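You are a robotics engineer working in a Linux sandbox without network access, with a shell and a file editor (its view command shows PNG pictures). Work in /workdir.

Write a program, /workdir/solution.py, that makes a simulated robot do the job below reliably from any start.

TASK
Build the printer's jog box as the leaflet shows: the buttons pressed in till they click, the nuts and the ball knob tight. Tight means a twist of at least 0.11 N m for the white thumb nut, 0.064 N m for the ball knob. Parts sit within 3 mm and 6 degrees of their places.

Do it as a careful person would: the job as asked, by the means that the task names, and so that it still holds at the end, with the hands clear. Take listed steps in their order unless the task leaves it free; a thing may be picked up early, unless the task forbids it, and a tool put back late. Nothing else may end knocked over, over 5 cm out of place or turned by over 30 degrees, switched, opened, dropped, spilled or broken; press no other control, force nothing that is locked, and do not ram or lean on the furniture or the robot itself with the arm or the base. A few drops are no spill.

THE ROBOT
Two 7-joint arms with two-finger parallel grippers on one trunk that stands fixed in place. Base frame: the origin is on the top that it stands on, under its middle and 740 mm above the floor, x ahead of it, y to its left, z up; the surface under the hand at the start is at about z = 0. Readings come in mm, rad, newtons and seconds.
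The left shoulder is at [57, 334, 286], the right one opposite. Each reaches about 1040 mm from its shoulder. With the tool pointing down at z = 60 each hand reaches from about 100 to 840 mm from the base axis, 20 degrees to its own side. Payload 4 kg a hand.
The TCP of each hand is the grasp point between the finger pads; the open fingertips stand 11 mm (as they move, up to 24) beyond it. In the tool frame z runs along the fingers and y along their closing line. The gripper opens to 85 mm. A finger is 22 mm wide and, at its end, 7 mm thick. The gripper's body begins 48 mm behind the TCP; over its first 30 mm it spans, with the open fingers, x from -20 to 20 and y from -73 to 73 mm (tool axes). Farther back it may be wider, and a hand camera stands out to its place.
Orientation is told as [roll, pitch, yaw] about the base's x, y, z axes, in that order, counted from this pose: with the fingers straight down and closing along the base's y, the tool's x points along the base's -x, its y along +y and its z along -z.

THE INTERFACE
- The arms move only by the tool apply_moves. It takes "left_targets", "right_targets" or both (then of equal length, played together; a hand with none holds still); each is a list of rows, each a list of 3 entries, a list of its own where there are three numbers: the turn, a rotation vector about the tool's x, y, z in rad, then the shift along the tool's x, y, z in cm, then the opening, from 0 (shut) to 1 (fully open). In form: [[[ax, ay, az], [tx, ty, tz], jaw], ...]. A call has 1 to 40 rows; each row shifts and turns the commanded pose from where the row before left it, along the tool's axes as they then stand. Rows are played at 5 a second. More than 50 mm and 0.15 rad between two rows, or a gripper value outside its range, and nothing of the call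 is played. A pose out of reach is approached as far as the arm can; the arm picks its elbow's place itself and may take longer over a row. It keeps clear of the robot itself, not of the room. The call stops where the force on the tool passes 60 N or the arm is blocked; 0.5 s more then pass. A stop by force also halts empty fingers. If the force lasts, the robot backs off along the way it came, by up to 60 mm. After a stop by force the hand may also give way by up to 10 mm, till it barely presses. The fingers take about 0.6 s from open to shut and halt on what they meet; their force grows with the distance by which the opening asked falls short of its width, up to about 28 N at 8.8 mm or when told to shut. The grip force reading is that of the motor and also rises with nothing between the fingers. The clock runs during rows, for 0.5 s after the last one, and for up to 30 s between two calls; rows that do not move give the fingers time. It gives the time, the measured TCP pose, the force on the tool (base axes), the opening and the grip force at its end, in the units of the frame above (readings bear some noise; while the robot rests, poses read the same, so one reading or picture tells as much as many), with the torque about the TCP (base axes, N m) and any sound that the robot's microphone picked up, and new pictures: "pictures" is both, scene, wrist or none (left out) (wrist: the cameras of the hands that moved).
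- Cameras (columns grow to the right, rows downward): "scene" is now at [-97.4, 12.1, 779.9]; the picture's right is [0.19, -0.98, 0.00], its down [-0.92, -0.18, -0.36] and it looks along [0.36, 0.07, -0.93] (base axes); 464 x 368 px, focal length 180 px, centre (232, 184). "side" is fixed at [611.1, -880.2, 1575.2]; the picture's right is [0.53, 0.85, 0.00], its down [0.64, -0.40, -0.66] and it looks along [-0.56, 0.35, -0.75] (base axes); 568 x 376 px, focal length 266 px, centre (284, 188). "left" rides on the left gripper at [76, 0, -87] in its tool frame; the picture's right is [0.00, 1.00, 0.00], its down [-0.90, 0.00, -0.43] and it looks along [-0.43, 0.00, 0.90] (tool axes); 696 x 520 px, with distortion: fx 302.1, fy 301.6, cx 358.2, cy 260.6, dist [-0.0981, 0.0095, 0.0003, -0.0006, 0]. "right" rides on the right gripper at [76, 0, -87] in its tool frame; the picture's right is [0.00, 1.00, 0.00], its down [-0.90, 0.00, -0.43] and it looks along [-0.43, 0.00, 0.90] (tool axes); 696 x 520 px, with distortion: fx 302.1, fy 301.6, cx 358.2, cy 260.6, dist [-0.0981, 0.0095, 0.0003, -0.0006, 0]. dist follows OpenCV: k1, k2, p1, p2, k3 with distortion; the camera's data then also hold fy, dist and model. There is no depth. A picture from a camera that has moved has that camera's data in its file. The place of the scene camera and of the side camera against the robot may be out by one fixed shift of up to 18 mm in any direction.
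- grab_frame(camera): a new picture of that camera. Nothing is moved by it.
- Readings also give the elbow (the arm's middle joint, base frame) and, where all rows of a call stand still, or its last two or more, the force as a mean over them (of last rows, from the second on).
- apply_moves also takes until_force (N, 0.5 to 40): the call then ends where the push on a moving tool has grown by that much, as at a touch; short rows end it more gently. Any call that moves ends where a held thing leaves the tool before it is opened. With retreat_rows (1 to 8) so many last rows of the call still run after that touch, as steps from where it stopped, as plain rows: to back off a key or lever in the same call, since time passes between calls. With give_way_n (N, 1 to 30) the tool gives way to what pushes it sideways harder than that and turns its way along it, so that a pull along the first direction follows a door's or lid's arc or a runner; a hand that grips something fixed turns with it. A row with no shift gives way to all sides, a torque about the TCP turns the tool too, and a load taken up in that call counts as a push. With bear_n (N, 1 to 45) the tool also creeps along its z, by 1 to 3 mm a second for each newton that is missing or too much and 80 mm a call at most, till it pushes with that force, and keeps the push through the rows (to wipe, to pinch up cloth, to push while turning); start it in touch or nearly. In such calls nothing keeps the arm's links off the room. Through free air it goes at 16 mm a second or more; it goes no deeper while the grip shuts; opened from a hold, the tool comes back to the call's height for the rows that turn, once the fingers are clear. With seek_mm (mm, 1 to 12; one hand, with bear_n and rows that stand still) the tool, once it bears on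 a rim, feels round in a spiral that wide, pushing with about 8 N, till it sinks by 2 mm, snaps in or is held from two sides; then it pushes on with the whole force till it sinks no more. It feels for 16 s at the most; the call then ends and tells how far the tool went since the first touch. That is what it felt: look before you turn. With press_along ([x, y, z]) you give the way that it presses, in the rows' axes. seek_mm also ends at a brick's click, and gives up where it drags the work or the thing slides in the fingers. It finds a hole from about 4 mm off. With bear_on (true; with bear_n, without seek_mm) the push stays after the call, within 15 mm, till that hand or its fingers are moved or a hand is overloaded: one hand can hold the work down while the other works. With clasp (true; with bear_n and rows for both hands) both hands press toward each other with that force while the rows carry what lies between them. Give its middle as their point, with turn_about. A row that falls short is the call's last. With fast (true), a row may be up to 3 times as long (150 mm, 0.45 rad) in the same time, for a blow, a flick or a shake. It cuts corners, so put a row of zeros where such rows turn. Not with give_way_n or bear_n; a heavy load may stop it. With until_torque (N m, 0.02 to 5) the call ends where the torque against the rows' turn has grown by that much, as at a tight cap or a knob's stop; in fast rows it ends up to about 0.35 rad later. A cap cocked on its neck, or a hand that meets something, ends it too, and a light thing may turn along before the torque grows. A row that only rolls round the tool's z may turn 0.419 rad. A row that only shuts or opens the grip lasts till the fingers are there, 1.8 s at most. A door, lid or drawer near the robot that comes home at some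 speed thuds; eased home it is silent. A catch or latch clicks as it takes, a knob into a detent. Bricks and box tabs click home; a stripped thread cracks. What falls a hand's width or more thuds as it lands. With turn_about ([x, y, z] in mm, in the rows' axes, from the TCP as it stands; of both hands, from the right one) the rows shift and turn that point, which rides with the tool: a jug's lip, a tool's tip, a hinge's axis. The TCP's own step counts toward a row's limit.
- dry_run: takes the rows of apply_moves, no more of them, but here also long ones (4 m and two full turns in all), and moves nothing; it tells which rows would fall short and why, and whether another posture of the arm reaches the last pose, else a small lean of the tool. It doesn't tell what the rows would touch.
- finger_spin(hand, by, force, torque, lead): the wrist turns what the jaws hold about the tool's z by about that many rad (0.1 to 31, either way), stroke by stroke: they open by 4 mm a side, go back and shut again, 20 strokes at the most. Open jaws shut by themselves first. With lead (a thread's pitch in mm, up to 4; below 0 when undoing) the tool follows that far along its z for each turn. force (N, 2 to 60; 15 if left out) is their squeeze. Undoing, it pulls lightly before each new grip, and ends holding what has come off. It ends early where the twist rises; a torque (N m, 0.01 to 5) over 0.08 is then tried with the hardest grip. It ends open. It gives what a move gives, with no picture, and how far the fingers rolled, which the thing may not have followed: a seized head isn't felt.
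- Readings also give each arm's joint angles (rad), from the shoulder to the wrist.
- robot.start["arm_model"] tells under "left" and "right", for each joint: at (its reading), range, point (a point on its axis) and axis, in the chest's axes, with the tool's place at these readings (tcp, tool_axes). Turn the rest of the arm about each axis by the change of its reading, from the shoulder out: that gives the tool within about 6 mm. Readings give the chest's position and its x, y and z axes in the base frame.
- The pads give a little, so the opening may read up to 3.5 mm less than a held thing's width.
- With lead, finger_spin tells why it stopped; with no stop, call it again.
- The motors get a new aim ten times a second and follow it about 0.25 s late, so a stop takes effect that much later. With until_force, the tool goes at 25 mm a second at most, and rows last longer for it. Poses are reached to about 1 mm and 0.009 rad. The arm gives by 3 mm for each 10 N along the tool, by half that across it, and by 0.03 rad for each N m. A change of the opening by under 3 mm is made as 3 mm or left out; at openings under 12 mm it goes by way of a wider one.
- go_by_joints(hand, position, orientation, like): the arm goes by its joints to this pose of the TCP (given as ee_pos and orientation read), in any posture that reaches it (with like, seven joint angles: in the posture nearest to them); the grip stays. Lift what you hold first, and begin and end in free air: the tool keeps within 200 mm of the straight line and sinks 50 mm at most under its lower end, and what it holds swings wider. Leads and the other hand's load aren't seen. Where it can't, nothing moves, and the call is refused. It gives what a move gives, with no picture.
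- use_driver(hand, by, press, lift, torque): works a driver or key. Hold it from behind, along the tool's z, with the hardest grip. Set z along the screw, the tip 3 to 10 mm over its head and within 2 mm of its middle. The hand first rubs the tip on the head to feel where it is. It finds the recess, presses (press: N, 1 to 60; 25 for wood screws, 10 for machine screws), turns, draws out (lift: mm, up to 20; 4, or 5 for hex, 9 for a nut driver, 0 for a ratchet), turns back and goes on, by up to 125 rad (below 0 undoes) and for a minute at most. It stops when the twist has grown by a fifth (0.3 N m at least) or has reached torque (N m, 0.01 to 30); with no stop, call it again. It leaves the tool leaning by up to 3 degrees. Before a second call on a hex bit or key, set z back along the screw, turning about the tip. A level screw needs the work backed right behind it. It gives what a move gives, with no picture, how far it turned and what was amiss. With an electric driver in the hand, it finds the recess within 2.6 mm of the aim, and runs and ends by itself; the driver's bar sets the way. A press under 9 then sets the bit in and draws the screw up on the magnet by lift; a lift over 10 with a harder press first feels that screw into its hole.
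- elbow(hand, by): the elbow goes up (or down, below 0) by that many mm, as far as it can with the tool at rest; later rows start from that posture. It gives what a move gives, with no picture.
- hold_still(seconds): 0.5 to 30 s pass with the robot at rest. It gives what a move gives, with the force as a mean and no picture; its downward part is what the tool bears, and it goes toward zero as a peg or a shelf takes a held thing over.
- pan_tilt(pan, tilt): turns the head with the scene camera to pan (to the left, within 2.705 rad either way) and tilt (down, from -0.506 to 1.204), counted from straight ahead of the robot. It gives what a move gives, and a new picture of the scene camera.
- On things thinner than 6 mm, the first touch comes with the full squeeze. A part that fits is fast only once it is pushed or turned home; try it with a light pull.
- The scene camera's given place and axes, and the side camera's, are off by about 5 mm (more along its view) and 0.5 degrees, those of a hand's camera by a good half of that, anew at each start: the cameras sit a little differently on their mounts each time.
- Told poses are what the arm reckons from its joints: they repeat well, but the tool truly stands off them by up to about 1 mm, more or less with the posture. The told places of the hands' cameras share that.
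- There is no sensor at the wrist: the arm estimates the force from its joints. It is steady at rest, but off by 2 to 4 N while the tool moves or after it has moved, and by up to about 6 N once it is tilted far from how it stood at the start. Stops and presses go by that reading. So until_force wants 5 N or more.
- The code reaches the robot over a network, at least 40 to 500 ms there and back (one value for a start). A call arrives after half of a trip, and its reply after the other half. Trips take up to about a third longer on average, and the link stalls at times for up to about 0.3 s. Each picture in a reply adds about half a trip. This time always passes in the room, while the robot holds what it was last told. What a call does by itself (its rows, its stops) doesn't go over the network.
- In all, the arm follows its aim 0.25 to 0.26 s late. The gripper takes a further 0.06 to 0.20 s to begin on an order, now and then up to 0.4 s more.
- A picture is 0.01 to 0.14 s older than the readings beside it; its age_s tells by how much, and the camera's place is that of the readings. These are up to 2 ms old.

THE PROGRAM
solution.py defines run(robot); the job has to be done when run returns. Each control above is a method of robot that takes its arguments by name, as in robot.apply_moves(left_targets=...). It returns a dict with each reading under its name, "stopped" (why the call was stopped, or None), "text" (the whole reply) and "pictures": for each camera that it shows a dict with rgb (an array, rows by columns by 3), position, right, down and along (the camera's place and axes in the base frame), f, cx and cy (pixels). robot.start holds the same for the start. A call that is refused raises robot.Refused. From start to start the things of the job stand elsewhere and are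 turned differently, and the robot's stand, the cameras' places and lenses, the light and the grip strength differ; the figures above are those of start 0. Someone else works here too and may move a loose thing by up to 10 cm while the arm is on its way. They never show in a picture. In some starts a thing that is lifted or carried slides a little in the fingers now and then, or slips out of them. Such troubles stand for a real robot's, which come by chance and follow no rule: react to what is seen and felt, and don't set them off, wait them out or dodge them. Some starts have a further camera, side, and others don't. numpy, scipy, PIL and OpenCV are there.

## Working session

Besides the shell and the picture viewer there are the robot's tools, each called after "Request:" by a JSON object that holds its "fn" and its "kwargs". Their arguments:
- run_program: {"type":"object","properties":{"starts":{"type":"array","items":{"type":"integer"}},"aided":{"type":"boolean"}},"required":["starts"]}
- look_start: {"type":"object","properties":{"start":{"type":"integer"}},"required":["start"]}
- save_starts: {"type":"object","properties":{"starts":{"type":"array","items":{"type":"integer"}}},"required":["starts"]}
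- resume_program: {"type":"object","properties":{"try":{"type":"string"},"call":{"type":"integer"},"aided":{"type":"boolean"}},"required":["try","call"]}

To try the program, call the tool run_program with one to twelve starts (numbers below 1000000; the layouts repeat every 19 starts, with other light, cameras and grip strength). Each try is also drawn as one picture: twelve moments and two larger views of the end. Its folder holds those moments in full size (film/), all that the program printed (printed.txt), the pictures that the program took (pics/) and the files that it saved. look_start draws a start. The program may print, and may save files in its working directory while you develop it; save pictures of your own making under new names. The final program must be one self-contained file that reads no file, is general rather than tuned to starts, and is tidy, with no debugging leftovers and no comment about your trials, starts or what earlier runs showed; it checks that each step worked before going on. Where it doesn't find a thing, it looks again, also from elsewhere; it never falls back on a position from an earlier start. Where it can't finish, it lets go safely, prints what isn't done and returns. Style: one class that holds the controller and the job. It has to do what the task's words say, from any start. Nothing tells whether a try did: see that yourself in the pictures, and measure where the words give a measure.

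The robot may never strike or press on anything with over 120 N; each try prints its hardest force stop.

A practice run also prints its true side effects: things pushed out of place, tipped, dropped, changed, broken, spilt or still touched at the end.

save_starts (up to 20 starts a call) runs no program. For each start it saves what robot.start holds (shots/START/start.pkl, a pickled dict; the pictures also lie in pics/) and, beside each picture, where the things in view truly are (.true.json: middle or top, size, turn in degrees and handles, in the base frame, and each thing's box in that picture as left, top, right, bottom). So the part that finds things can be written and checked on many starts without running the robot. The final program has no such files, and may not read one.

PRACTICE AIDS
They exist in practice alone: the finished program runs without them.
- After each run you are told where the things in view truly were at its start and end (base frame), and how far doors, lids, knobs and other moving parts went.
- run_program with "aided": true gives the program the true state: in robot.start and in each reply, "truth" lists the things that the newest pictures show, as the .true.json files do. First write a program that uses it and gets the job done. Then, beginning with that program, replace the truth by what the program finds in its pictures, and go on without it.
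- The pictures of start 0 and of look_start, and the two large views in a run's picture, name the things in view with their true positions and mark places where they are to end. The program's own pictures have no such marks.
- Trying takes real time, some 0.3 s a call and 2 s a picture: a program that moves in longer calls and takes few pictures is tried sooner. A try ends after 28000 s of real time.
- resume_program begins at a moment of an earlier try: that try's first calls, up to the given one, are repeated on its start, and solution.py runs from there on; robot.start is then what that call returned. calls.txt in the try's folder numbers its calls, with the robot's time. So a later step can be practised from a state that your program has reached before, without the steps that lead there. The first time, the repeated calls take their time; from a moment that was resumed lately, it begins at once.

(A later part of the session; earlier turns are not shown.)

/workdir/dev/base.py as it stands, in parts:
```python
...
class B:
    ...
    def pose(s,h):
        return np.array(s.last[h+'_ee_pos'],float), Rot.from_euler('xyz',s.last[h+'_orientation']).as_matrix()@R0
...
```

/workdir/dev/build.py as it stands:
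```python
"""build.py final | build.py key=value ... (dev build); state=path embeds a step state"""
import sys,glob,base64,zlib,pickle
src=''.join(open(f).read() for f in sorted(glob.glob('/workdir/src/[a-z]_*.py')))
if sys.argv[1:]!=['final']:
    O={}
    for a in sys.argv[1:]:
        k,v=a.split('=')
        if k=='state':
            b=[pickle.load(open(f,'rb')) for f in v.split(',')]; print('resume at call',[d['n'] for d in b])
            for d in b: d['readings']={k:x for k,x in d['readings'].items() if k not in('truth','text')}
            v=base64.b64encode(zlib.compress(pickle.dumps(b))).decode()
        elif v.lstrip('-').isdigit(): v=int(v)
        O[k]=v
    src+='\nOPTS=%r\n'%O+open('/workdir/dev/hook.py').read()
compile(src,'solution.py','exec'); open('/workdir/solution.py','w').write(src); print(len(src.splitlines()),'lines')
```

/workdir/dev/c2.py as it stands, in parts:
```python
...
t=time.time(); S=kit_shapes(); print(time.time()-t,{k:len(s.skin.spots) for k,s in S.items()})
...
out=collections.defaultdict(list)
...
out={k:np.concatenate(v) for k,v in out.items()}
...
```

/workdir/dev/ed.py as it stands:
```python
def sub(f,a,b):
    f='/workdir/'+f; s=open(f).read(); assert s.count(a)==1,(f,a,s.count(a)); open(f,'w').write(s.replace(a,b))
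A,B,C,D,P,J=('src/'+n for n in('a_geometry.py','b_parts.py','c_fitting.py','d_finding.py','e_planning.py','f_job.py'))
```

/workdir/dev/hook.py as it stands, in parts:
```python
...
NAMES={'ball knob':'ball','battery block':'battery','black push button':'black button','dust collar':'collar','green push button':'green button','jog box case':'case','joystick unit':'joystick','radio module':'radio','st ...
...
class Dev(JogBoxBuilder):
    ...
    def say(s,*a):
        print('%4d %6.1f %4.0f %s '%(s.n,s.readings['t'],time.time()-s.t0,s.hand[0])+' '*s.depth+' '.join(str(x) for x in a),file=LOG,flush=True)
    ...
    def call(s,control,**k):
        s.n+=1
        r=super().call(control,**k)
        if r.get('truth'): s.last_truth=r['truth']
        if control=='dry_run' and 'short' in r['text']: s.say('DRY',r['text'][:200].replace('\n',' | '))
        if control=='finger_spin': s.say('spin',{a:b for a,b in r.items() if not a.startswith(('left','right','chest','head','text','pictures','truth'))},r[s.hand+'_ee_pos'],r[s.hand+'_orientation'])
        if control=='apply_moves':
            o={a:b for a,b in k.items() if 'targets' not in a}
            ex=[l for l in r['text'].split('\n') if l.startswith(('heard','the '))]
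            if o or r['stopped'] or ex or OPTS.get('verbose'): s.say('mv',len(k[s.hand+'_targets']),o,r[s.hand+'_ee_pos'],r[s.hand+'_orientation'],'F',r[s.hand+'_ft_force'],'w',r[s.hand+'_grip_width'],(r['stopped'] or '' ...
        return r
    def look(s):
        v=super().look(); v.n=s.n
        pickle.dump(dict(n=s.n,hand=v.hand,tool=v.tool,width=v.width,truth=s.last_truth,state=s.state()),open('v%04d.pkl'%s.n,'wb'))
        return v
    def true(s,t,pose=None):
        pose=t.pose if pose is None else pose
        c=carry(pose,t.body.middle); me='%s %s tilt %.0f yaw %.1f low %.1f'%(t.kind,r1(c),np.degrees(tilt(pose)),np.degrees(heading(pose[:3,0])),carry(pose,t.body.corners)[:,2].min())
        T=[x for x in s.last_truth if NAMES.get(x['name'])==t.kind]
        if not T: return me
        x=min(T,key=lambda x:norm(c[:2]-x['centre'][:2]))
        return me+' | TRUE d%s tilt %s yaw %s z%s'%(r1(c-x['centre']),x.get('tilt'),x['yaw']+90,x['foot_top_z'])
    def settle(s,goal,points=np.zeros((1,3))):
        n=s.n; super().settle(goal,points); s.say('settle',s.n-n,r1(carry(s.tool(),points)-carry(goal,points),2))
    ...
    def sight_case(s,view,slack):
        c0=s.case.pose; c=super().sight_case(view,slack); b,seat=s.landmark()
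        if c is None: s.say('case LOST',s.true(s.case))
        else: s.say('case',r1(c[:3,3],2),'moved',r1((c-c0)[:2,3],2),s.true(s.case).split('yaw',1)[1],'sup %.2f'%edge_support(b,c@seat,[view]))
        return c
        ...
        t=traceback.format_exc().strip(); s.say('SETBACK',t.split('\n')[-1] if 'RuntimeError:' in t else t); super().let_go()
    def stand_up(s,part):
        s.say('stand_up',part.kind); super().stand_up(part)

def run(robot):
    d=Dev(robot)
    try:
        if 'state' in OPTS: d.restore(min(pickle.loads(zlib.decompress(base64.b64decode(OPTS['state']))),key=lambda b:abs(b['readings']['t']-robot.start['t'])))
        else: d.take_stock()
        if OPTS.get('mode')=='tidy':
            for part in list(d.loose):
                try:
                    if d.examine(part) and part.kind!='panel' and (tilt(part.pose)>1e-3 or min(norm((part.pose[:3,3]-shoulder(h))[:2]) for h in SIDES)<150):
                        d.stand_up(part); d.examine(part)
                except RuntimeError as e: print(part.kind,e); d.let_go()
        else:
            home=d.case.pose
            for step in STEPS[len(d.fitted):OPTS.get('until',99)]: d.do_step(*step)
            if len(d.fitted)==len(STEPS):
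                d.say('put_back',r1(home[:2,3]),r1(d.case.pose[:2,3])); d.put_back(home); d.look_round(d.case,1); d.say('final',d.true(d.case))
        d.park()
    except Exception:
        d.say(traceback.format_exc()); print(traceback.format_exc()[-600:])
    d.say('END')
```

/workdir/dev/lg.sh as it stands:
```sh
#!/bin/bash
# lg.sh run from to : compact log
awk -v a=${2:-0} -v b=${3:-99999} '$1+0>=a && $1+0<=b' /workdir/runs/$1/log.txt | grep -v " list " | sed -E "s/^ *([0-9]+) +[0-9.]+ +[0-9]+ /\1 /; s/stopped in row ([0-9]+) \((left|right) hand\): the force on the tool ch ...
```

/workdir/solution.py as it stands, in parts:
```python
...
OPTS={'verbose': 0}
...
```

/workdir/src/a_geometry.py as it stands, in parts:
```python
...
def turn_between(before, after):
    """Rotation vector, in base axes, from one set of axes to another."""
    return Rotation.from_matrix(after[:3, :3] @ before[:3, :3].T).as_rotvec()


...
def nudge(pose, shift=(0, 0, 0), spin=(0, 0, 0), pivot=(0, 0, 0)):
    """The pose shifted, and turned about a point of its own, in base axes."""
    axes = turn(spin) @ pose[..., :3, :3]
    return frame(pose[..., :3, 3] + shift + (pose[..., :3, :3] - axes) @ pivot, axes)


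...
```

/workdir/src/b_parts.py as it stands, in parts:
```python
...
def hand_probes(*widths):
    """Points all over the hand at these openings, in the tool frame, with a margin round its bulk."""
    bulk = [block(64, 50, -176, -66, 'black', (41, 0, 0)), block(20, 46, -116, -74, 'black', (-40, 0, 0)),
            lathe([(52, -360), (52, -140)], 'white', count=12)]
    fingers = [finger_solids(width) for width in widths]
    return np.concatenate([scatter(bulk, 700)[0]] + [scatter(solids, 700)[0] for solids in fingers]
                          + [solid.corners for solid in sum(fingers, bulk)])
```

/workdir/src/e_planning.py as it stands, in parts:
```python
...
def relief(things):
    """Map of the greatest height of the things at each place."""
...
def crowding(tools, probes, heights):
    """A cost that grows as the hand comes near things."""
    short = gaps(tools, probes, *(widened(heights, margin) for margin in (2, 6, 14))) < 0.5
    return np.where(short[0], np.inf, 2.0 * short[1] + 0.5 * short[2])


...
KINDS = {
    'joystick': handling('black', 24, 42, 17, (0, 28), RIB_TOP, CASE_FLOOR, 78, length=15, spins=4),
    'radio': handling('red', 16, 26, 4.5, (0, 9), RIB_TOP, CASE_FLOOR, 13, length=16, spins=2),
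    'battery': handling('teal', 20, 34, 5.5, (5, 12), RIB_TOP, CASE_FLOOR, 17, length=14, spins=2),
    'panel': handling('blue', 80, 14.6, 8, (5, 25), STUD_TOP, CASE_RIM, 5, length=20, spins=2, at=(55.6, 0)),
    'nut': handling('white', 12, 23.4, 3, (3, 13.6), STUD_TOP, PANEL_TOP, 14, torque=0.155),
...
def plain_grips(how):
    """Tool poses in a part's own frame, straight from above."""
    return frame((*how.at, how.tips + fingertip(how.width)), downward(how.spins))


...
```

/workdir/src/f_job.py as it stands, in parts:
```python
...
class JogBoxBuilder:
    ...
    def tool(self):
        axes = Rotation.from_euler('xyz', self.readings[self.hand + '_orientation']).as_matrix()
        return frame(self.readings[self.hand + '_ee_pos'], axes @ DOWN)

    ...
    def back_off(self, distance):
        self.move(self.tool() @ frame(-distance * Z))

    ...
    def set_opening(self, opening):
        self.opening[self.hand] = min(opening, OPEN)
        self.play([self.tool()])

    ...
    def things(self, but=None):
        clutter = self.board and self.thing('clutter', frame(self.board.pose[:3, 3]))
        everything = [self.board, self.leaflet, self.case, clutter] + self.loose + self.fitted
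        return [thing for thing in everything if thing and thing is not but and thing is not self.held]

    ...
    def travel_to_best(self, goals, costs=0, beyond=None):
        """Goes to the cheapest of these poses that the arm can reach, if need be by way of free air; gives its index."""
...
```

View /workdir/runs/016_start45/film.png

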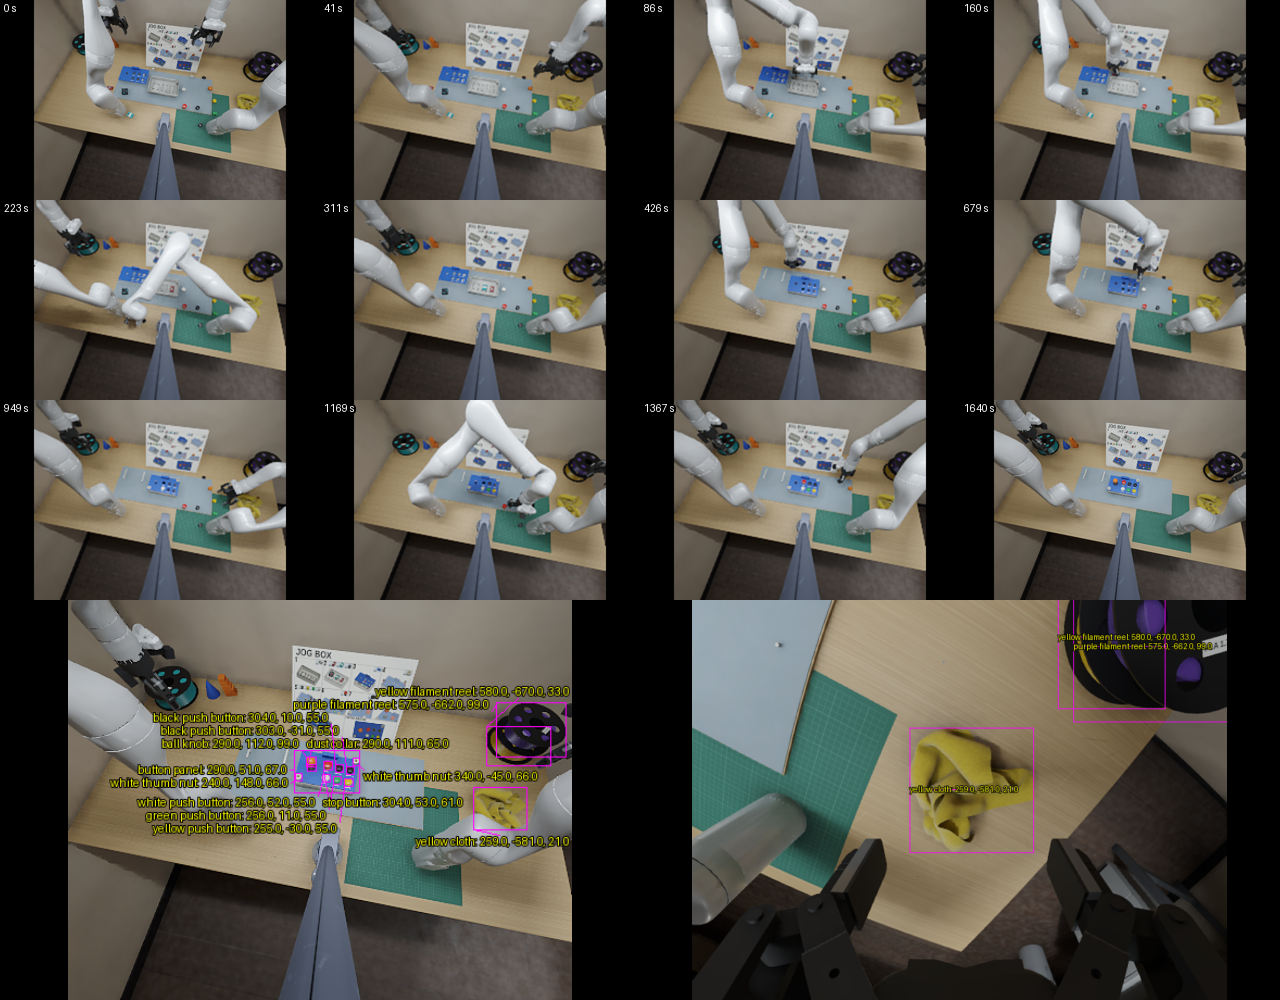

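```bash
cd /workdir
grep " spin " runs/016_start{45,50}/log.txt | sed -E "s/.*log.txt: *//; s/'stopped': //" | cut -c1-200; W=200 dev/lg.sh 016_start41 105 125; W=200 dev/lg.sh 016_start52 660 690
```

```text
306  510.6  781 l spin {None, 't': 572.5, 'fingers rolled': 16.93, 'strokes': 6} [340.7, -46.4, 88.9] [-0.007, -0.014, -1.494]
309  573.6  878 l spin {None, 't': 644.0, 'fingers rolled': 15.708, 'strokes': 6} [341.4, -45.4, 87.3] [0.004, -0.014, -1.496]
316  648.4  916 l spin {'the twist at the wrist rose to the torque asked for', 't': 671.0, 'fingers rolled': 0.733, 'strokes': 2} [342.5, -46.4, 86.3] [0.003, -0.003, 1.653]
350  715.7 1073 l spin {None, 't': 776.7, 'fingers rolled': 15.882, 'strokes': 6} [241.9, 146.9, 88.3] [-0.002, 0.009, -2.012]
357  781.1 1186 l spin {None, 't': 850.9, 'fingers rolled': 15.708, 'strokes': 6} [245.5, 148.8, 86.9] [-0.002, 0.009, -2.012]
362  853.7 1237 l spin {'the twist at the wrist rose to the torque asked for', 't': 878.5, 'fingers rolled': 2.094, 'strokes': 3} [246.2, 148.7, 86.0] [-0.003, 0.002, -0.157]
728 1439.9 2144 r spin {None, 't': 1505.3, 'fingers rolled': 17.628, 'strokes': 6} [296.5, 109.7, 119.3] [0.014, -0.009, 0.665]
734 1508.8 2240 r spin {None, 't': 1568.9, 'fingers rolled': 12.566, 'strokes': 5} [295.9, 111.3, 113.3] [0.005, 0.0, 0.662]
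741 1573.2 2297 r spin {'the twist at the wrist rose to the torque asked for', 't': 1609.8, 'fingers rolled': 3.386, 'strokes': 4} [295.7, 109.9, 113.2] [0.0, -0.005, -3.108]
287  481.3  731 l spin {None, 't': 540.8, 'fingers rolled': 14.312, 'strokes': 6} [391.9, -96.4, 88.0] [0.007, 0.004, -1.22]
294  545.5  842 l spin {None, 't': 615.7, 'fingers rolled': 15.708, 'strokes': 6} [394.4, -94.7, 85.0] [0.009, 0.004, -1.224]
301  620.5  893 l spin {'the twist at the wrist rose to the torque asked for', 't': 655.3, 'fingers rolled': 3.386, 'strokes': 4} [396.6, -94.8, 85.8] [0.0, 0.0, 1.288]
345  724.5 1063 l spin {None, 't': 784.0, 'fingers rolled': 14.312, 'strokes': 6} [291.0, 95.4, 87.4] [0.004, 0.004, -1.716]
350  787.0 1170 l spin {None, 't': 856.7, 'fingers rolled': 15.533, 'strokes': 6} [292.0, 95.1, 85.2] [0.0, -0.01, -1.548]
353  858.0 1235 l spin {'the twist at the wrist rose to the torque asked for', 't': 894.0, 'fingers rolled': 3.822, 'strokes': 4} [293.4, 96.1, 86.5] [0.0, -0.001, 1.785]
713 1481.0 2138 r spin {None, 't': 1546.1, 'fingers rolled': 16.755, 'strokes': 6} [346.4, 60.7, 117.6] [0.009, 0.005, 0.527]
720 1550.9 2239 r spin {None, 't': 1610.5, 'fingers rolled': 12.566, 'strokes': 5} [345.3, 60.9, 114.7] [0.012, 0.001, 0.525]
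727 1615.2 2299 r spin {'the twist at the wrist rose to the torque asked for', 't': 1653.8, 'fingers rolled': 4.276, 'strokes': 4} [345.6, 61.6, 113.5] [0.003, -0.008, -3.084]
106 l mv 11 uf8 [339.1,-63.9,49.3] [-0.002,0.007,-3.135] F [1.1,-0.1,2.1] w 0.0 STOP11 
107 l press radio 0.0 False
107 l ==== STEP 1 battery
113 l examined True battery [170.1,268.1,11.9] tilt 14 yaw -70.3 | TRUE d[-0.9,1.1,-0.1] tilt 14 yaw -70.0 z[0.0,25.0] like 0.39
113 l stand_up battery
116 l grasp lean 32 rel 30 open 48
117 l grasped battery [169.8,270.0,12.0] tilt 14 yaw -70.2 | TRUE d[74.8,56.0,3.0] tilt 0 yaw -77.0 z[0.0,17.0] w 48.4
117 l SETBACK RuntimeError: the part is no longer there
660 r spin {'stopped': None,'t': 1531.3,'fingers rolled': 12.566,'strokes': 5} [345.1,157.5,114.3] [0.0,-0.005,0.854]
661 r case [345.59,98.0,7.7] moved [0.12,-0.17]  -0.6 | TRUE d[0.6,-1.0,0.5] tilt 0 yaw 0.0 z[8.0,65.0] sup 0.58
665 r settle 4 [[-0.21,0.2,-0.25]]
666 r spin {'stopped': 'the twist at the wrist rose to the torque asked for','t': 1575.2,'fingers rolled': 5.166,'strokes': 4} [346.4,158.1,112.8] [-0.004,-0.014,2.662]
667 r case [343.84,97.81,8.27] moved [-1.75,-0.2]  -2.2 | TRUE d[-0.2,-1.2,0.5] tilt 0 yaw -2.0 z[8.0,65.0] sup 0.61
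671 r mv 11 uf8 [346.1,157.7,138.5] [0.0,0.0,2.66] F [1.1,-2.1,3.6] w 0.0 STOP11 
672 r press ball -1.0 False
672 r put_back [339.7,99.9] [343.8,97.8]
675 r case [343.48,98.31,7.73] moved [-0.36,0.51]  -2.1 | TRUE d[-0.5,-0.7,0.5] tilt 0 yaw -2.0 z[8.0,65.0] sup 0.66
680 r settle 5 [[-0.04,-0.53,0.03]]
681 r mv 8 uf6 [399.1,96.1,86.3] [-0.002,0.005,-1.611] F [1.3,-0.1,2.8] w 24.8 
683 r mv 3 uf20 [394.6,100.2,86.0] [0.002,0.002,-1.572] F [4.3,1.2,1.8] w 14.8 
688 r final case [339.7,99.9,36.5] tilt 0 yaw -0.2 | TRUE d[0.7,-1.1,0.5] tilt 0 yaw 0.0 z[8.0,65.0]
690 r END
```

```bash
cd /workdir/dev; python - <<'E'
from ed import *
sub('dev/hook.py',"    def stand_up(s,part):",'''    def probe(s,part,way):
        how=KINDS[part.kind]; s.opening[s.hand]=how.width+10; G=plain_grips(how); tools=part.pose@G
        i=s.travel_to_best(nudge(tools,45*Z),crowding(tools,hand_probes(how.width+10),relief(s.things(but=part))))
        case=s.sight_case(s.look(),3); T0=[(t['name'][:9],t['yaw']) for t in s.last_truth if NAMES.get(t['name']) in(part.kind,'panel')]
        s.settle(case@part.seat@G[i]); s.set_opening(0); z=[0,0,0]; out=[]; y0=s.tool()
        for k in range(30):
            s.readings=s.call('apply_moves',**{s.hand+'_targets':[[[0,0,way*(0.02 if k<15 else 0.06)*(k>0)],z,0],[z,z,0],[z,z,0]]})
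            out.append('%d:%d'%(-1e3*turn_between(y0,s.tool())[2],1e3*s.readings[s.hand+'_moment'][2]))
        s.set_opening(how.width+10); s.back_off(45); s.look()
        s.say('PROBE',part.kind,way,*out,T0,[(t['name'][:9],t['yaw']) for t in s.last_truth if NAMES.get(t['name']) in(part.kind,'panel')])
    def stand_up(s,part):''')
sub('dev/hook.py',"d.say('final',d.true(d.case))\n","""d.say('final',d.true(d.case))
                if OPTS.get('probe'):
                    for part,way in zip([p for p in d.fitted if KINDS[p.kind].torque],(-1,1,-1)): d.probe(part,way)
""")
sub('dev/hook.py',"('left','right','chest','head','text','pictures','truth'))},","('left','right','chest','head','text','pictures','truth'))},'M',r[s.hand+'_moment'],")
E
cd ..; python dev/build.py probe=1
```

```text
1758 lines
```

Request:
{"fn": "run_program", "kwargs": {"starts": [42,44,49,56,39,47,51,54], "aided": true}}

```text
start 42: the program ran to its end; ended at 1331 s after 652 calls; force stops 0; side effects: none; picture: runs/017_start42/film.png
truly, at the start (base frame, mm): joystick unit middle [269.0, 245.0, 47.0], turned 149.0 degrees; battery block middle [137.0, 231.0, 9.0], turned -18.0 degrees; radio module middle [175.0, 311.0, 11.0], turned -164.0 degrees; button panel middle [407.0, 250.0, 33.0], turned -90.0 degrees; dust collar middle [478.0, -314.0, 14.0], turned 159.0 degrees; white thumb nut middle [442.0, -1.0, 15.0], turned -105.0 degrees; white thumb nut middle [484.0, -78.0, 15.0], turned -47.0 degrees; ball knob middle [415.0, -257.0, 23.0], turned 26.0 degrees; white push button middle [215.0, -134.0, 22.0], turned -91.0 degrees; green push button middle [279.0, -222.0, 22.0], turned -145.0 degrees; stop button middle [286.0, -427.0, 20.0], turned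 63.0 degrees; jog box leaflet middle [618.0, 40.0, 133.0], turned -91.0 degrees; jog box case middle [340.0, 0.0, 36.0], turned -90.0 degrees; jog box parts board middle [340.0, 0.0, 10.0], turned -90.0 degrees
truly, at the end (base frame, mm): joystick unit middle [269.0, 245.0, 47.0], turned 149.0 degrees; battery block middle [137.0, 231.0, 9.0], turned -18.0 degrees; radio module middle [102.0, 330.0, 7.0], turned -151.0 degrees; button panel middle [407.0, 250.0, 33.0], turned -90.0 degrees; dust collar middle [478.0, -314.0, 14.0], turned 159.0 degrees; ball knob middle [415.0, -257.0, 23.0], turned 26.0 degrees; white push button middle [215.0, -134.0, 22.0], turned -91.0 degrees; green push button middle [279.0, -222.0, 22.0], turned -145.0 degrees; yellow push button middle [267.0, -369.0, 22.0], turned 36.0 degrees; black push button middle [170.0, -251.0, 13.0], turned 122.0 degrees; black push button middle [197.0, -364.0, 22.0], turned 4.0 degrees; stop button middle [286.0, -427.0, 20.0], turned 63.0 degrees; yellow cloth middle [310.0, -631.0, 21.0], its own corners [[252.0, -695.0, 1.0], [227.0, -628.0, 1.0], [382.0, -640.0, 1.0], [358.0, -745.0, 2.0]], 24% lying open; jog box case middle [340.0, 0.0, 36.0], turned -90.0 degrees; printed cone middle [660.0, 580.0, 35.0], turned -90.0 degrees; jog box parts board middle [340.0, 0.0, 10.0], turned -90.0 degrees
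radio: the part is no longer there
radio: there is no way to take hold of the part
radio: there is no way to take hold of the part
radio: the part is nowhere to be seen
radio: there is no way to take hold of the part
radio: the part is nowhere to be seen
radio: the part is nowhere to be seen
Traceback (most recent call last):
  File "solution.py", line 1750, in run
    for step in STEPS[len(d.fitted):OPTS.get('until',99)]: d.do_step(*step)
                                                           ~~~~~~~~~^^^^^^^
  File "solution.py", line 1721, in do_step
    super().do_step(kind,x,y)
    ~~~~~~~~~~~~~~~^^^^^^^^^^
  File "solution.py", line 1584, in do_step
    raise RuntimeError(f'the {kind} could not be fitted')
RuntimeError: the radio could not be fitted

start 44: the program ran to its end; ended at 1825 s after 805 calls; force stops 0; side effects: none; picture: runs/017_start44/film.png
truly, at the start (base frame, mm): joystick unit middle [117.0, 182.0, 39.0], turned -3.0 degrees; battery block middle [222.0, 231.0, 17.0], turned 25.0 degrees; radio module middle [201.0, 299.0, 15.0], turned -146.0 degrees; button panel middle [407.0, 250.0, 33.0], turned -90.0 degrees; dust collar middle [494.0, -335.0, 11.0], turned 157.0 degrees; white thumb nut middle [455.0, -115.0, 15.0], turned 3.0 degrees; white thumb nut middle [453.0, -188.0, 15.0], turned 27.0 degrees; ball knob middle [389.0, -279.0, 23.0], turned -98.0 degrees; white push button middle [101.0, -163.0, 14.0], turned -85.0 degrees; green push button middle [171.0, -282.0, 13.0], turned 83.0 degrees; yellow push button middle [278.0, -328.0, 22.0], turned -121.0 degrees; black push button middle [306.0, -261.0, 22.0], turned -15.0 degrees; black push button middle [368.0, -198.0, 22.0], turned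 33.0 degrees; stop button middle [208.0, -141.0, 28.0], turned 171.0 degrees; jog box leaflet middle [612.0, 53.0, 133.0], turned -93.0 degrees; jog box case middle [340.0, 0.0, 36.0], turned -90.0 degrees
truly, at the end (base frame, mm): joystick unit middle [343.0, 61.0, 51.0], turned 1.0 degrees; battery block middle [342.0, -6.0, 21.0], turned -91.0 degrees; button panel middle [343.0, 1.0, 67.0], turned -91.0 degrees; white thumb nut middle [392.0, -95.0, 66.0], turned -82.0 degrees; ball knob middle [343.0, 61.0, 100.0], turned -127.0 degrees; white push button middle [309.0, 1.0, 55.0], turned -73.0 degrees; green push button middle [308.0, -40.0, 55.0], turned -29.0 degrees; yellow push button middle [308.0, -81.0, 55.0], turned -101.0 degrees; black push button middle [356.0, -81.0, 55.0], turned -34.0 degrees; black push button middle [356.0, -40.0, 55.0], turned 41.0 degrees; stop button middle [357.0, 3.0, 61.0], turned 162.0 degrees; yellow cloth middle [310.0, -631.0, 21.0], its own corners [[252.0, -695.0, 1.0], [227.0, -628.0, 1.0], [382.0, -640.0, 1.0], [358.0, -745.0, 2.0]], 24% lying open; purple filament reel middle [625.0, -712.0, 99.0], turned -40.0 degrees; yellow filament reel middle [630.0, -720.0, 33.0], turned -90.0 degrees; printed cone middle [660.0, 580.0, 35.0], turned -90.0 degrees; trial print middle [680.0, 500.0, 45.0], turned -76.0 degrees

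start 49: the program ran to its end; ended at 2529 s after 1182 calls; force stops 0; side effects: none; picture: runs/017_start49/film.png
truly, at the start (base frame, mm): joystick unit middle [130.0, 193.0, 39.0], turned -7.0 degrees; battery block middle [284.0, 310.0, 17.0], turned -146.0 degrees; button panel middle [407.0, 250.0, 33.0], turned -90.0 degrees; dust collar middle [405.0, -373.0, 13.0], turned 1.0 degrees; white thumb nut middle [448.0, -4.0, 15.0], turned -84.0 degrees; white thumb nut middle [445.0, -78.0, 15.0], turned -153.0 degrees; ball knob middle [563.0, -246.0, 15.0], turned 117.0 degrees; green push button middle [320.0, -344.0, 22.0], turned -88.0 degrees; black push button middle [271.0, -337.0, 22.0], turned 10.0 degrees; black push button middle [339.0, -164.0, 22.0], turned -9.0 degrees; stop button middle [330.0, -416.0, 20.0], turned 21.0 degrees; jog box leaflet middle [622.0, 32.0, 133.0], turned -92.0 degrees; jog box case middle [340.0, 0.0, 36.0], turned -90.0 degrees; jog box parts board middle [340.0, 0.0, 10.0], turned -90.0 degrees
truly, at the end (base frame, mm): joystick unit middle [336.0, 60.0, 51.0], turned -91.0 degrees; button panel middle [335.0, 0.0, 67.0], turned -91.0 degrees; dust collar middle [405.0, -375.0, 12.0], turned 1.0 degrees; ball knob middle [563.0, -246.0, 15.0], turned 117.0 degrees; green push button middle [301.0, -40.0, 55.0], turned 64.0 degrees; yellow push button middle [300.0, -81.0, 55.0], turned -100.0 degrees; black push button middle [348.0, -82.0, 55.0], turned 91.0 degrees; black push button middle [349.0, -41.0, 55.0], turned -12.0 degrees; stop button middle [330.0, -416.0, 20.0], turned 21.0 degrees; jog box case middle [336.0, 1.0, 36.0], turned -91.0 degrees; jog box parts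 board middle [340.0, 0.0, 10.0], turned -90.0 degrees; yellow cloth middle [310.0, -631.0, 21.0], its own corners [[252.0, -695.0, 1.0], [227.0, -628.0, 1.0], [382.0, -640.0, 1.0], [358.0, -745.0, 2.0]], 24% lying open; purple filament reel middle [625.0, -712.0, 99.0], turned -40.0 degrees; yellow filament reel middle [630.0, -720.0, 33.0], turned -90.0 degrees
black button: the arm fell short
black button: there is no way to take hold of the part
black button: there is no way to take hold of the part
black button: the part is nowhere to be seen
black button: there is no way to take hold of the part
black button: there is no way to take hold of the part
black button: there is no way to take hold of the part
Traceback (most recent call last):
  File "solution.py", line 1750, in run
    for step in STEPS[len(d.fitted):OPTS.get('until',99)]: d.do_step(*step)
                                                           ~~~~~~~~~^^^^^^^
  File "solution.py", line 1721, in do_step
    super().do_step(kind,x,y)
    ~~~~~~~~~~~~~~~^^^^^^^^^^
  File "solution.py", line 1584, in do_step
    raise RuntimeError(f'the {kind} could not be fitted')
RuntimeError: the black button could not be fitted

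start 56: the program ran to its end; ended at 1666 s after 855 calls; force stops 0; side effects: none; picture: runs/017_start56/film.png
truly, at the start (base frame, mm): joystick unit middle [50.0, 233.0, 39.0], turned -18.0 degrees; radio module middle [192.0, 441.0, 11.0], turned -21.0 degrees; button panel middle [357.0, 300.0, 33.0], turned -90.0 degrees; dust collar middle [431.0, -293.0, 14.0], turned 12.0 degrees; white thumb nut middle [407.0, -75.0, 15.0], turned 157.0 degrees; white thumb nut middle [425.0, -169.0, 15.0], turned -136.0 degrees; ball knob middle [378.0, -233.0, 23.0], turned 19.0 degrees; yellow push button middle [221.0, -175.0, 22.0], turned 117.0 degrees; black push button middle [296.0, -334.0, 14.0], turned -121.0 degrees; black push button middle [282.0, -227.0, 22.0], turned -130.0 degrees; jog box leaflet middle [569.0, 53.0, 133.0], turned -94.0 degrees; jog box case middle [290.0, 50.0, 36.0], turned -90.0 degrees; jog box parts board middle [290.0, 50.0, 10.0], turned -90.0 degrees; purple filament reel middle [575.0, -662.0, 99.0], turned -40.0 degrees
truly, at the end (base frame, mm): joystick unit middle [50.0, 233.0, 39.0], turned -18.0 degrees; battery block middle [184.0, 301.0, 17.0], turned 28.0 degrees; radio module middle [255.0, -8.0, 26.0], turned -128.0 degrees; button panel middle [357.0, 300.0, 33.0], turned -90.0 degrees; dust collar middle [431.0, -293.0, 14.0], turned 12.0 degrees; white thumb nut middle [407.0, -75.0, 15.0], turned 157.0 degrees; white thumb nut middle [425.0, -169.0, 15.0], turned -136.0 degrees; ball knob middle [378.0, -233.0, 23.0], turned 19.0 degrees; white push button middle [215.0, -335.0, 13.0], turned -152.0 degrees; green push button middle [156.0, -310.0, 22.0], turned 123.0 degrees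; yellow push button middle [221.0, -175.0, 22.0], turned 117.0 degrees; black push button middle [296.0, -334.0, 14.0], turned -121.0 degrees; black push button middle [282.0, -227.0, 22.0], turned -130.0 degrees; stop button middle [11.0, -106.0, 20.0], turned -28.0 degrees; jog box case middle [290.0, 50.0, 36.0], turned -90.0 degrees; jog box parts board middle [290.0, 50.0, 10.0], turned -90.0 degrees
radio: the part slipped out of the fingers
radio: the part is nowhere to be seen
radio: the part is nowhere to be seen
radio: the part is nowhere to be seen
radio: the part is nowhere to be seen
radio: the part is nowhere to be seen
radio: the part is nowhere to be seen
Traceback (most recent call last):
  File "solution.py", line 1750, in run
    for step in STEPS[len(d.fitted):OPTS.get('until',99)]: d.do_step(*step)
                                                           ~~~~~~~~~^^^^^^^
  File "solution.py", line 1721, in do_step
    super().do_step(kind,x,y)
    ~~~~~~~~~~~~~~~^^^^^^^^^^
  File "solution.py", line 1584, in do_step
    raise RuntimeError(f'the {kind} could not be fitted')
RuntimeError: the radio could not be fitted

start 39: the program ran to its end; ended at 1985 s after 1079 calls; force stops 0; side effects: none; picture: runs/017_start39/film.png
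truly, at the start (base frame, mm): joystick unit middle [290.0, 375.0, 47.0], turned 28.0 degrees; battery block middle [186.0, 307.0, 14.0], turned -87.0 degrees; radio module middle [159.0, 425.0, 7.0], turned 157.0 degrees; button panel middle [407.0, 350.0, 33.0], turned -90.0 degrees; dust collar middle [396.0, -291.0, 6.0], turned -46.0 degrees; white thumb nut middle [496.0, -91.0, 9.0], turned 164.0 degrees; white thumb nut middle [465.0, 122.0, 15.0], turned 171.0 degrees; ball knob middle [576.0, -224.0, 15.0], turned 121.0 degrees; white push button middle [303.0, -220.0, 22.0], turned 159.0 degrees; green push button middle [134.0, -42.0, 14.0], turned -173.0 degrees; yellow push button middle [296.0, -50.0, 22.0], turned 2.0 degrees; black push button middle [365.0, -167.0, 22.0], turned -8.0 degrees; black push button middle [322.0, -114.0, 22.0], turned -148.0 degrees; trial print middle [680.0, 600.0, 45.0], turned -76.0 degrees; jog box case middle [340.0, 100.0, 36.0], turned -90.0 degrees; jog box parts board middle [340.0, 100.0, 10.0], turned -90.0 degrees
truly, at the end (base frame, mm): joystick unit middle [342.0, 167.0, 51.0], turned -2.0 degrees; battery block middle [340.0, 99.0, 21.0], turned -92.0 degrees; button panel middle [340.0, 108.0, 67.0], turned -92.0 degrees; dust collar middle [396.0, -291.0, 6.0], turned -46.0 degrees; white thumb nut middle [292.0, 205.0, 66.0], turned 80.0 degrees; white thumb nut middle [387.0, 10.0, 66.0], turned 16.0 degrees; ball knob middle [576.0, -224.0, 15.0], turned 121.0 degrees; white push button middle [306.0, 109.0, 55.0], turned -156.0 degrees; green push button middle [134.0, -42.0, 14.0], turned -173.0 degrees; yellow push button middle [296.0, -50.0, 22.0], turned 2.0 degrees; black push button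 middle [365.0, -167.0, 22.0], turned -8.0 degrees; black push button middle [322.0, -114.0, 22.0], turned -148.0 degrees; stop button middle [50.0, -192.0, 20.0], turned -15.0 degrees; yellow cloth middle [309.0, -531.0, 21.0], its own corners [[252.0, -595.0, 1.0], [227.0, -528.0, 1.0], [382.0, -540.0, 1.0], [358.0, -645.0, 2.0]], 24% lying open; purple filament reel middle [625.0, -612.0, 99.0], turned -40.0 degrees; printed cone middle [660.0, 680.0, 35.0], turned -90.0 degrees
battery: the part slipped out of the fingers
battery: the part slipped out of the fingers
white button: the arm fell short
white button: the part is nowhere to be seen
white button: the part is nowhere to be seen
white button: the part is nowhere to be seen
white button: the part is nowhere to be seen
white button: the part is nowhere to be seen
white button: the part is nowhere to be seen
Traceback (most recent call last):
  File "solution.py", line 1750, in run
    for step in STEPS[len(d.fitted):OPTS.get('until',99)]: d.do_step(*step)
                                                           ~~~~~~~~~^^^^^^^
  File "solution.py", line 1721, in do_step
    super().do_step(kind,x,y)
    ~~~~~~~~~~~~~~~^^^^^^^^^^
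  File "solution.py", line 1584, in do_step
    raise RuntimeError(f'the {kind} could not be fitted')
RuntimeError: the white button could not be fitted

start 47: the program ran to its end; ended at 1892 s after 997 calls; force stops 0; side effects: none; picture: runs/017_start47/film.png
truly, at the start (base frame, mm): joystick unit middle [197.0, 279.0, 47.0], turned 62.0 degrees; battery block middle [253.0, 148.0, 17.0], turned 105.0 degrees; radio module middle [179.0, 368.0, 12.0], turned -101.0 degrees; button panel middle [407.0, 250.0, 33.0], turned -90.0 degrees; dust collar middle [572.0, -335.0, 6.0], turned -152.0 degrees; white thumb nut middle [433.0, -51.0, 15.0], turned -175.0 degrees; white thumb nut middle [421.0, -145.0, 15.0], turned -83.0 degrees; ball knob middle [421.0, -311.0, 23.0], turned 16.0 degrees; white push button middle [206.0, -133.0, 22.0], turned -85.0 degrees; green push button middle [326.0, -229.0, 22.0], turned -4.0 degrees; yellow push button middle [149.0, -172.0, 14.0], turned -119.0 degrees; black push button middle [263.0, -399.0, 13.0], turned 163.0 degrees; black push button middle [123.0, -262.0, 14.0], turned 105.0 degrees; stop button middle [228.0, -279.0, 28.0], turned -64.0 degrees; jog box leaflet middle [623.0, -4.0, 133.0], turned -88.0 degrees; jog box case middle [340.0, 0.0, 36.0], turned -90.0 degrees
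truly, at the end (base frame, mm): joystick unit middle [339.0, 58.0, 51.0], turned 91.0 degrees; battery block middle [340.0, -9.0, 21.0], turned 91.0 degrees; radio module middle [340.0, -65.0, 19.0], turned -89.0 degrees; button panel middle [339.0, -1.0, 67.0], turned -89.0 degrees; dust collar middle [572.0, -335.0, 6.0], turned -152.0 degrees; white thumb nut middle [287.0, 94.0, 66.0], turned 49.0 degrees; white thumb nut middle [391.0, -96.0, 66.0], turned 173.0 degrees; ball knob middle [421.0, -311.0, 23.0], turned 16.0 degrees; white push button middle [305.0, -1.0, 55.0], turned -64.0 degrees; green push button middle [306.0, -42.0, 55.0], turned -2.0 degrees; yellow push button middle [306.0, -83.0, 55.0], turned -35.0 degrees; black push button middle [263.0, -399.0, 13.0], turned 163.0 degrees; black push button middle [123.0, -262.0, 14.0], turned 105.0 degrees; stop button middle [228.0, -279.0, 28.0], turned -64.0 degrees; yellow cloth middle [309.0, -631.0, 21.0], its own corners [[252.0, -695.0, 1.0], [227.0, -628.0, 1.0], [382.0, -640.0, 1.0], [358.0, -745.0, 2.0]], 24% lying open; printed cone middle [660.0, 580.0, 35.0], turned -90.0 degrees
yellow button: the part is no longer there
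yellow button: the arm fell short
yellow button: the part is nowhere to be seen
yellow button: the part is nowhere to be seen
yellow button: the part is nowhere to be seen
yellow button: the part is nowhere to be seen
yellow button: the part is nowhere to be seen
Traceback (most recent call last):
  File "solution.py", line 1750, in run
    for step in STEPS[len(d.fitted):OPTS.get('until',99)]: d.do_step(*step)
                                                           ~~~~~~~~~^^^^^^^
  File "solution.py", line 1721, in do_step
    super().do_step(kind,x,y)
    ~~~~~~~~~~~~~~~^^^^^^^^^^
  File "solution.py", line 1584, in do_step
    raise RuntimeError(f'the {kind} could not be fitted')
RuntimeError: the yellow button could not be fitted

start 51: the program ran to its end; ended at 2220 s after 1212 calls; force stops 0; side effects: none; picture: runs/017_start51/film.png
truly, at the start (base frame, mm): joystick unit middle [288.0, 399.0, 47.0], turned -170.0 degrees; battery block middle [171.0, 237.0, 13.0], turned 104.0 degrees; radio module middle [220.0, 457.0, 15.0], turned 54.0 degrees; button panel middle [407.0, 350.0, 33.0], turned -90.0 degrees; dust collar middle [470.0, -264.0, 14.0], turned 67.0 degrees; white thumb nut middle [463.0, 14.0, 15.0], turned -42.0 degrees; white thumb nut middle [499.0, -100.0, 7.0], turned -142.0 degrees; ball knob middle [370.0, -269.0, 23.0], turned -12.0 degrees; white push button middle [144.0, -227.0, 14.0], turned 49.0 degrees; green push button middle [318.0, -250.0, 22.0], turned -136.0 degrees; yellow push button middle [251.0, -158.0, 22.0], turned -159.0 degrees; black push button middle [335.0, -91.0, 22.0], turned -29.0 degrees; black push button middle [344.0, -168.0, 22.0], turned 67.0 degrees; stop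 button middle [236.0, -309.0, 14.0], turned -169.0 degrees; jog box leaflet middle [630.0, 100.0, 133.0], turned -90.0 degrees; jog box case middle [340.0, 100.0, 36.0], turned -90.0 degrees
truly, at the end (base frame, mm): joystick unit middle [348.0, 164.0, 51.0], turned 178.0 degrees; button panel middle [346.0, 104.0, 67.0], turned -92.0 degrees; dust collar middle [470.0, -264.0, 14.0], turned 67.0 degrees; white thumb nut middle [394.0, 6.0, 66.0], turned -161.0 degrees; white thumb nut middle [298.0, 202.0, 66.0], turned 100.0 degrees; ball knob middle [370.0, -269.0, 23.0], turned -12.0 degrees; white push button middle [312.0, 105.0, 55.0], turned 107.0 degrees; green push button middle [311.0, 64.0, 55.0], turned -73.0 degrees; yellow push button middle [309.0, 23.0, 55.0], turned -44.0 degrees; black push button middle [359.0, 62.0, 55.0], turned -29.0 degrees; black push button middle [357.0, 22.0, 55.0], turned 55.0 degrees; stop button middle [360.0, 105.0, 61.0], turned 79.0 degrees; yellow cloth middle [309.0, -531.0, 21.0], its own corners [[252.0, -595.0, 1.0], [227.0, -528.0, 1.0], [382.0, -540.0, 1.0], [358.0, -645.0, 2.0]], 24% lying open; purple filament reel middle [625.0, -612.0, 99.0], turned -40.0 degrees; trial print middle [680.0, 600.0, 45.0], turned -76.0 degrees; printed cone middle [660.0, 680.0, 35.0], turned -90.0 degrees
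stop button: the arm fell short
stop button: the part is nowhere to be seen
stop button: the part is nowhere to be seen
stop button: the part is nowhere to be seen
stop button: the part is nowhere to be seen
stop button: the part is nowhere to be seen
stop button: the part is nowhere to be seen
Traceback (most recent call last):
  File "solution.py", line 1750, in run
    for step in STEPS[len(d.fitted):OPTS.get('until',99)]: d.do_step(*step)
                                                           ~~~~~~~~~^^^^^^^
  File "solution.py", line 1721, in do_step
    super().do_step(kind,x,y)
    ~~~~~~~~~~~~~~~^^^^^^^^^^
  File "solution.py", line 1584, in do_step
    raise RuntimeError(f'the {kind} could not be fitted')
RuntimeError: the stop button could not be fitted

start 54: the program ran to its end; ended at 1169 s after 500 calls; force stops 0; side effects: none; picture: runs/017_start54/film.png
truly, at the start (base frame, mm): joystick unit middle [116.0, 215.0, 43.0], turned -47.0 degrees; radio module middle [190.0, 398.0, 15.0], turned -84.0 degrees; button panel middle [357.0, 300.0, 33.0], turned -90.0 degrees; dust collar middle [440.0, -249.0, 12.0], turned 142.0 degrees; white thumb nut middle [406.0, 4.0, 15.0], turned -61.0 degrees; white thumb nut middle [405.0, -148.0, 15.0], turned 81.0 degrees; ball knob middle [518.0, -302.0, 15.0], turned 15.0 degrees; white push button middle [247.0, -100.0, 22.0], turned 145.0 degrees; black push button middle [305.0, -120.0, 22.0], turned -74.0 degrees; jog box leaflet middle [569.0, 55.0, 133.0], turned -93.0 degrees; jog box case middle [290.0, 50.0, 36.0], turned -90.0 degrees; jog box parts board middle [290.0, 50.0, 10.0], turned -90.0 degrees
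truly, at the end (base frame, mm): joystick unit middle [294.0, 111.0, 51.0], turned 89.0 degrees; radio module middle [292.0, -14.0, 19.0], turned -91.0 degrees; button panel middle [292.0, 51.0, 67.0], turned -91.0 degrees; dust collar middle [441.0, -249.0, 12.0], turned 142.0 degrees; white thumb nut middle [341.0, -46.0, 66.0], turned 137.0 degrees; white thumb nut middle [243.0, 148.0, 66.0], turned -48.0 degrees; ball knob middle [518.0, -302.0, 15.0], turned 15.0 degrees; white push button middle [259.0, 52.0, 55.0], turned 168.0 degrees; green push button middle [202.0, -338.0, 13.0], turned -146.0 degrees; yellow push button middle [230.0, -347.0, 13.0], turned -2.0 degrees; black push button middle [305.0, -120.0, 22.0], turned -74.0 degrees; black push button middle [44.0, -140.0, 14.0], turned -108.0 degrees; stop button middle [152.0, -129.0, 28.0], turned 158.0 degrees; yellow cloth middle [259.0, -581.0, 21.0], its own corners [[202.0, -645.0, 1.0], [177.0, -578.0, 1.0], [332.0, -590.0, 1.0], [308.0, -695.0, 2.0]], 24% lying open; trial print middle [630.0, 550.0, 45.0], turned -76.0 degrees; printed cone middle [610.0, 630.0, 35.0], turned -90.0 degrees
green button: there is no way to take hold of the part
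green button: there is no way to take hold of the part
green button: there is no way to take hold of the part
green button: there is no way to take hold of the part
green button: there is no way to take hold of the part
green button: there is no way to take hold of the part
green button: there is no way to take hold of the part
Traceback (most recent call last):
  File "solution.py", line 1750, in run
    for step in STEPS[len(d.fitted):OPTS.get('until',99)]: d.do_step(*step)
                                                           ~~~~~~~~~^^^^^^^
  File "solution.py", line 1721, in do_step
    super().do_step(kind,x,y)
    ~~~~~~~~~~~~~~~^^^^^^^^^^
  File "solution.py", line 1584, in do_step
    raise RuntimeError(f'the {kind} could not be fitted')
RuntimeError: the green button could not be fitted
```

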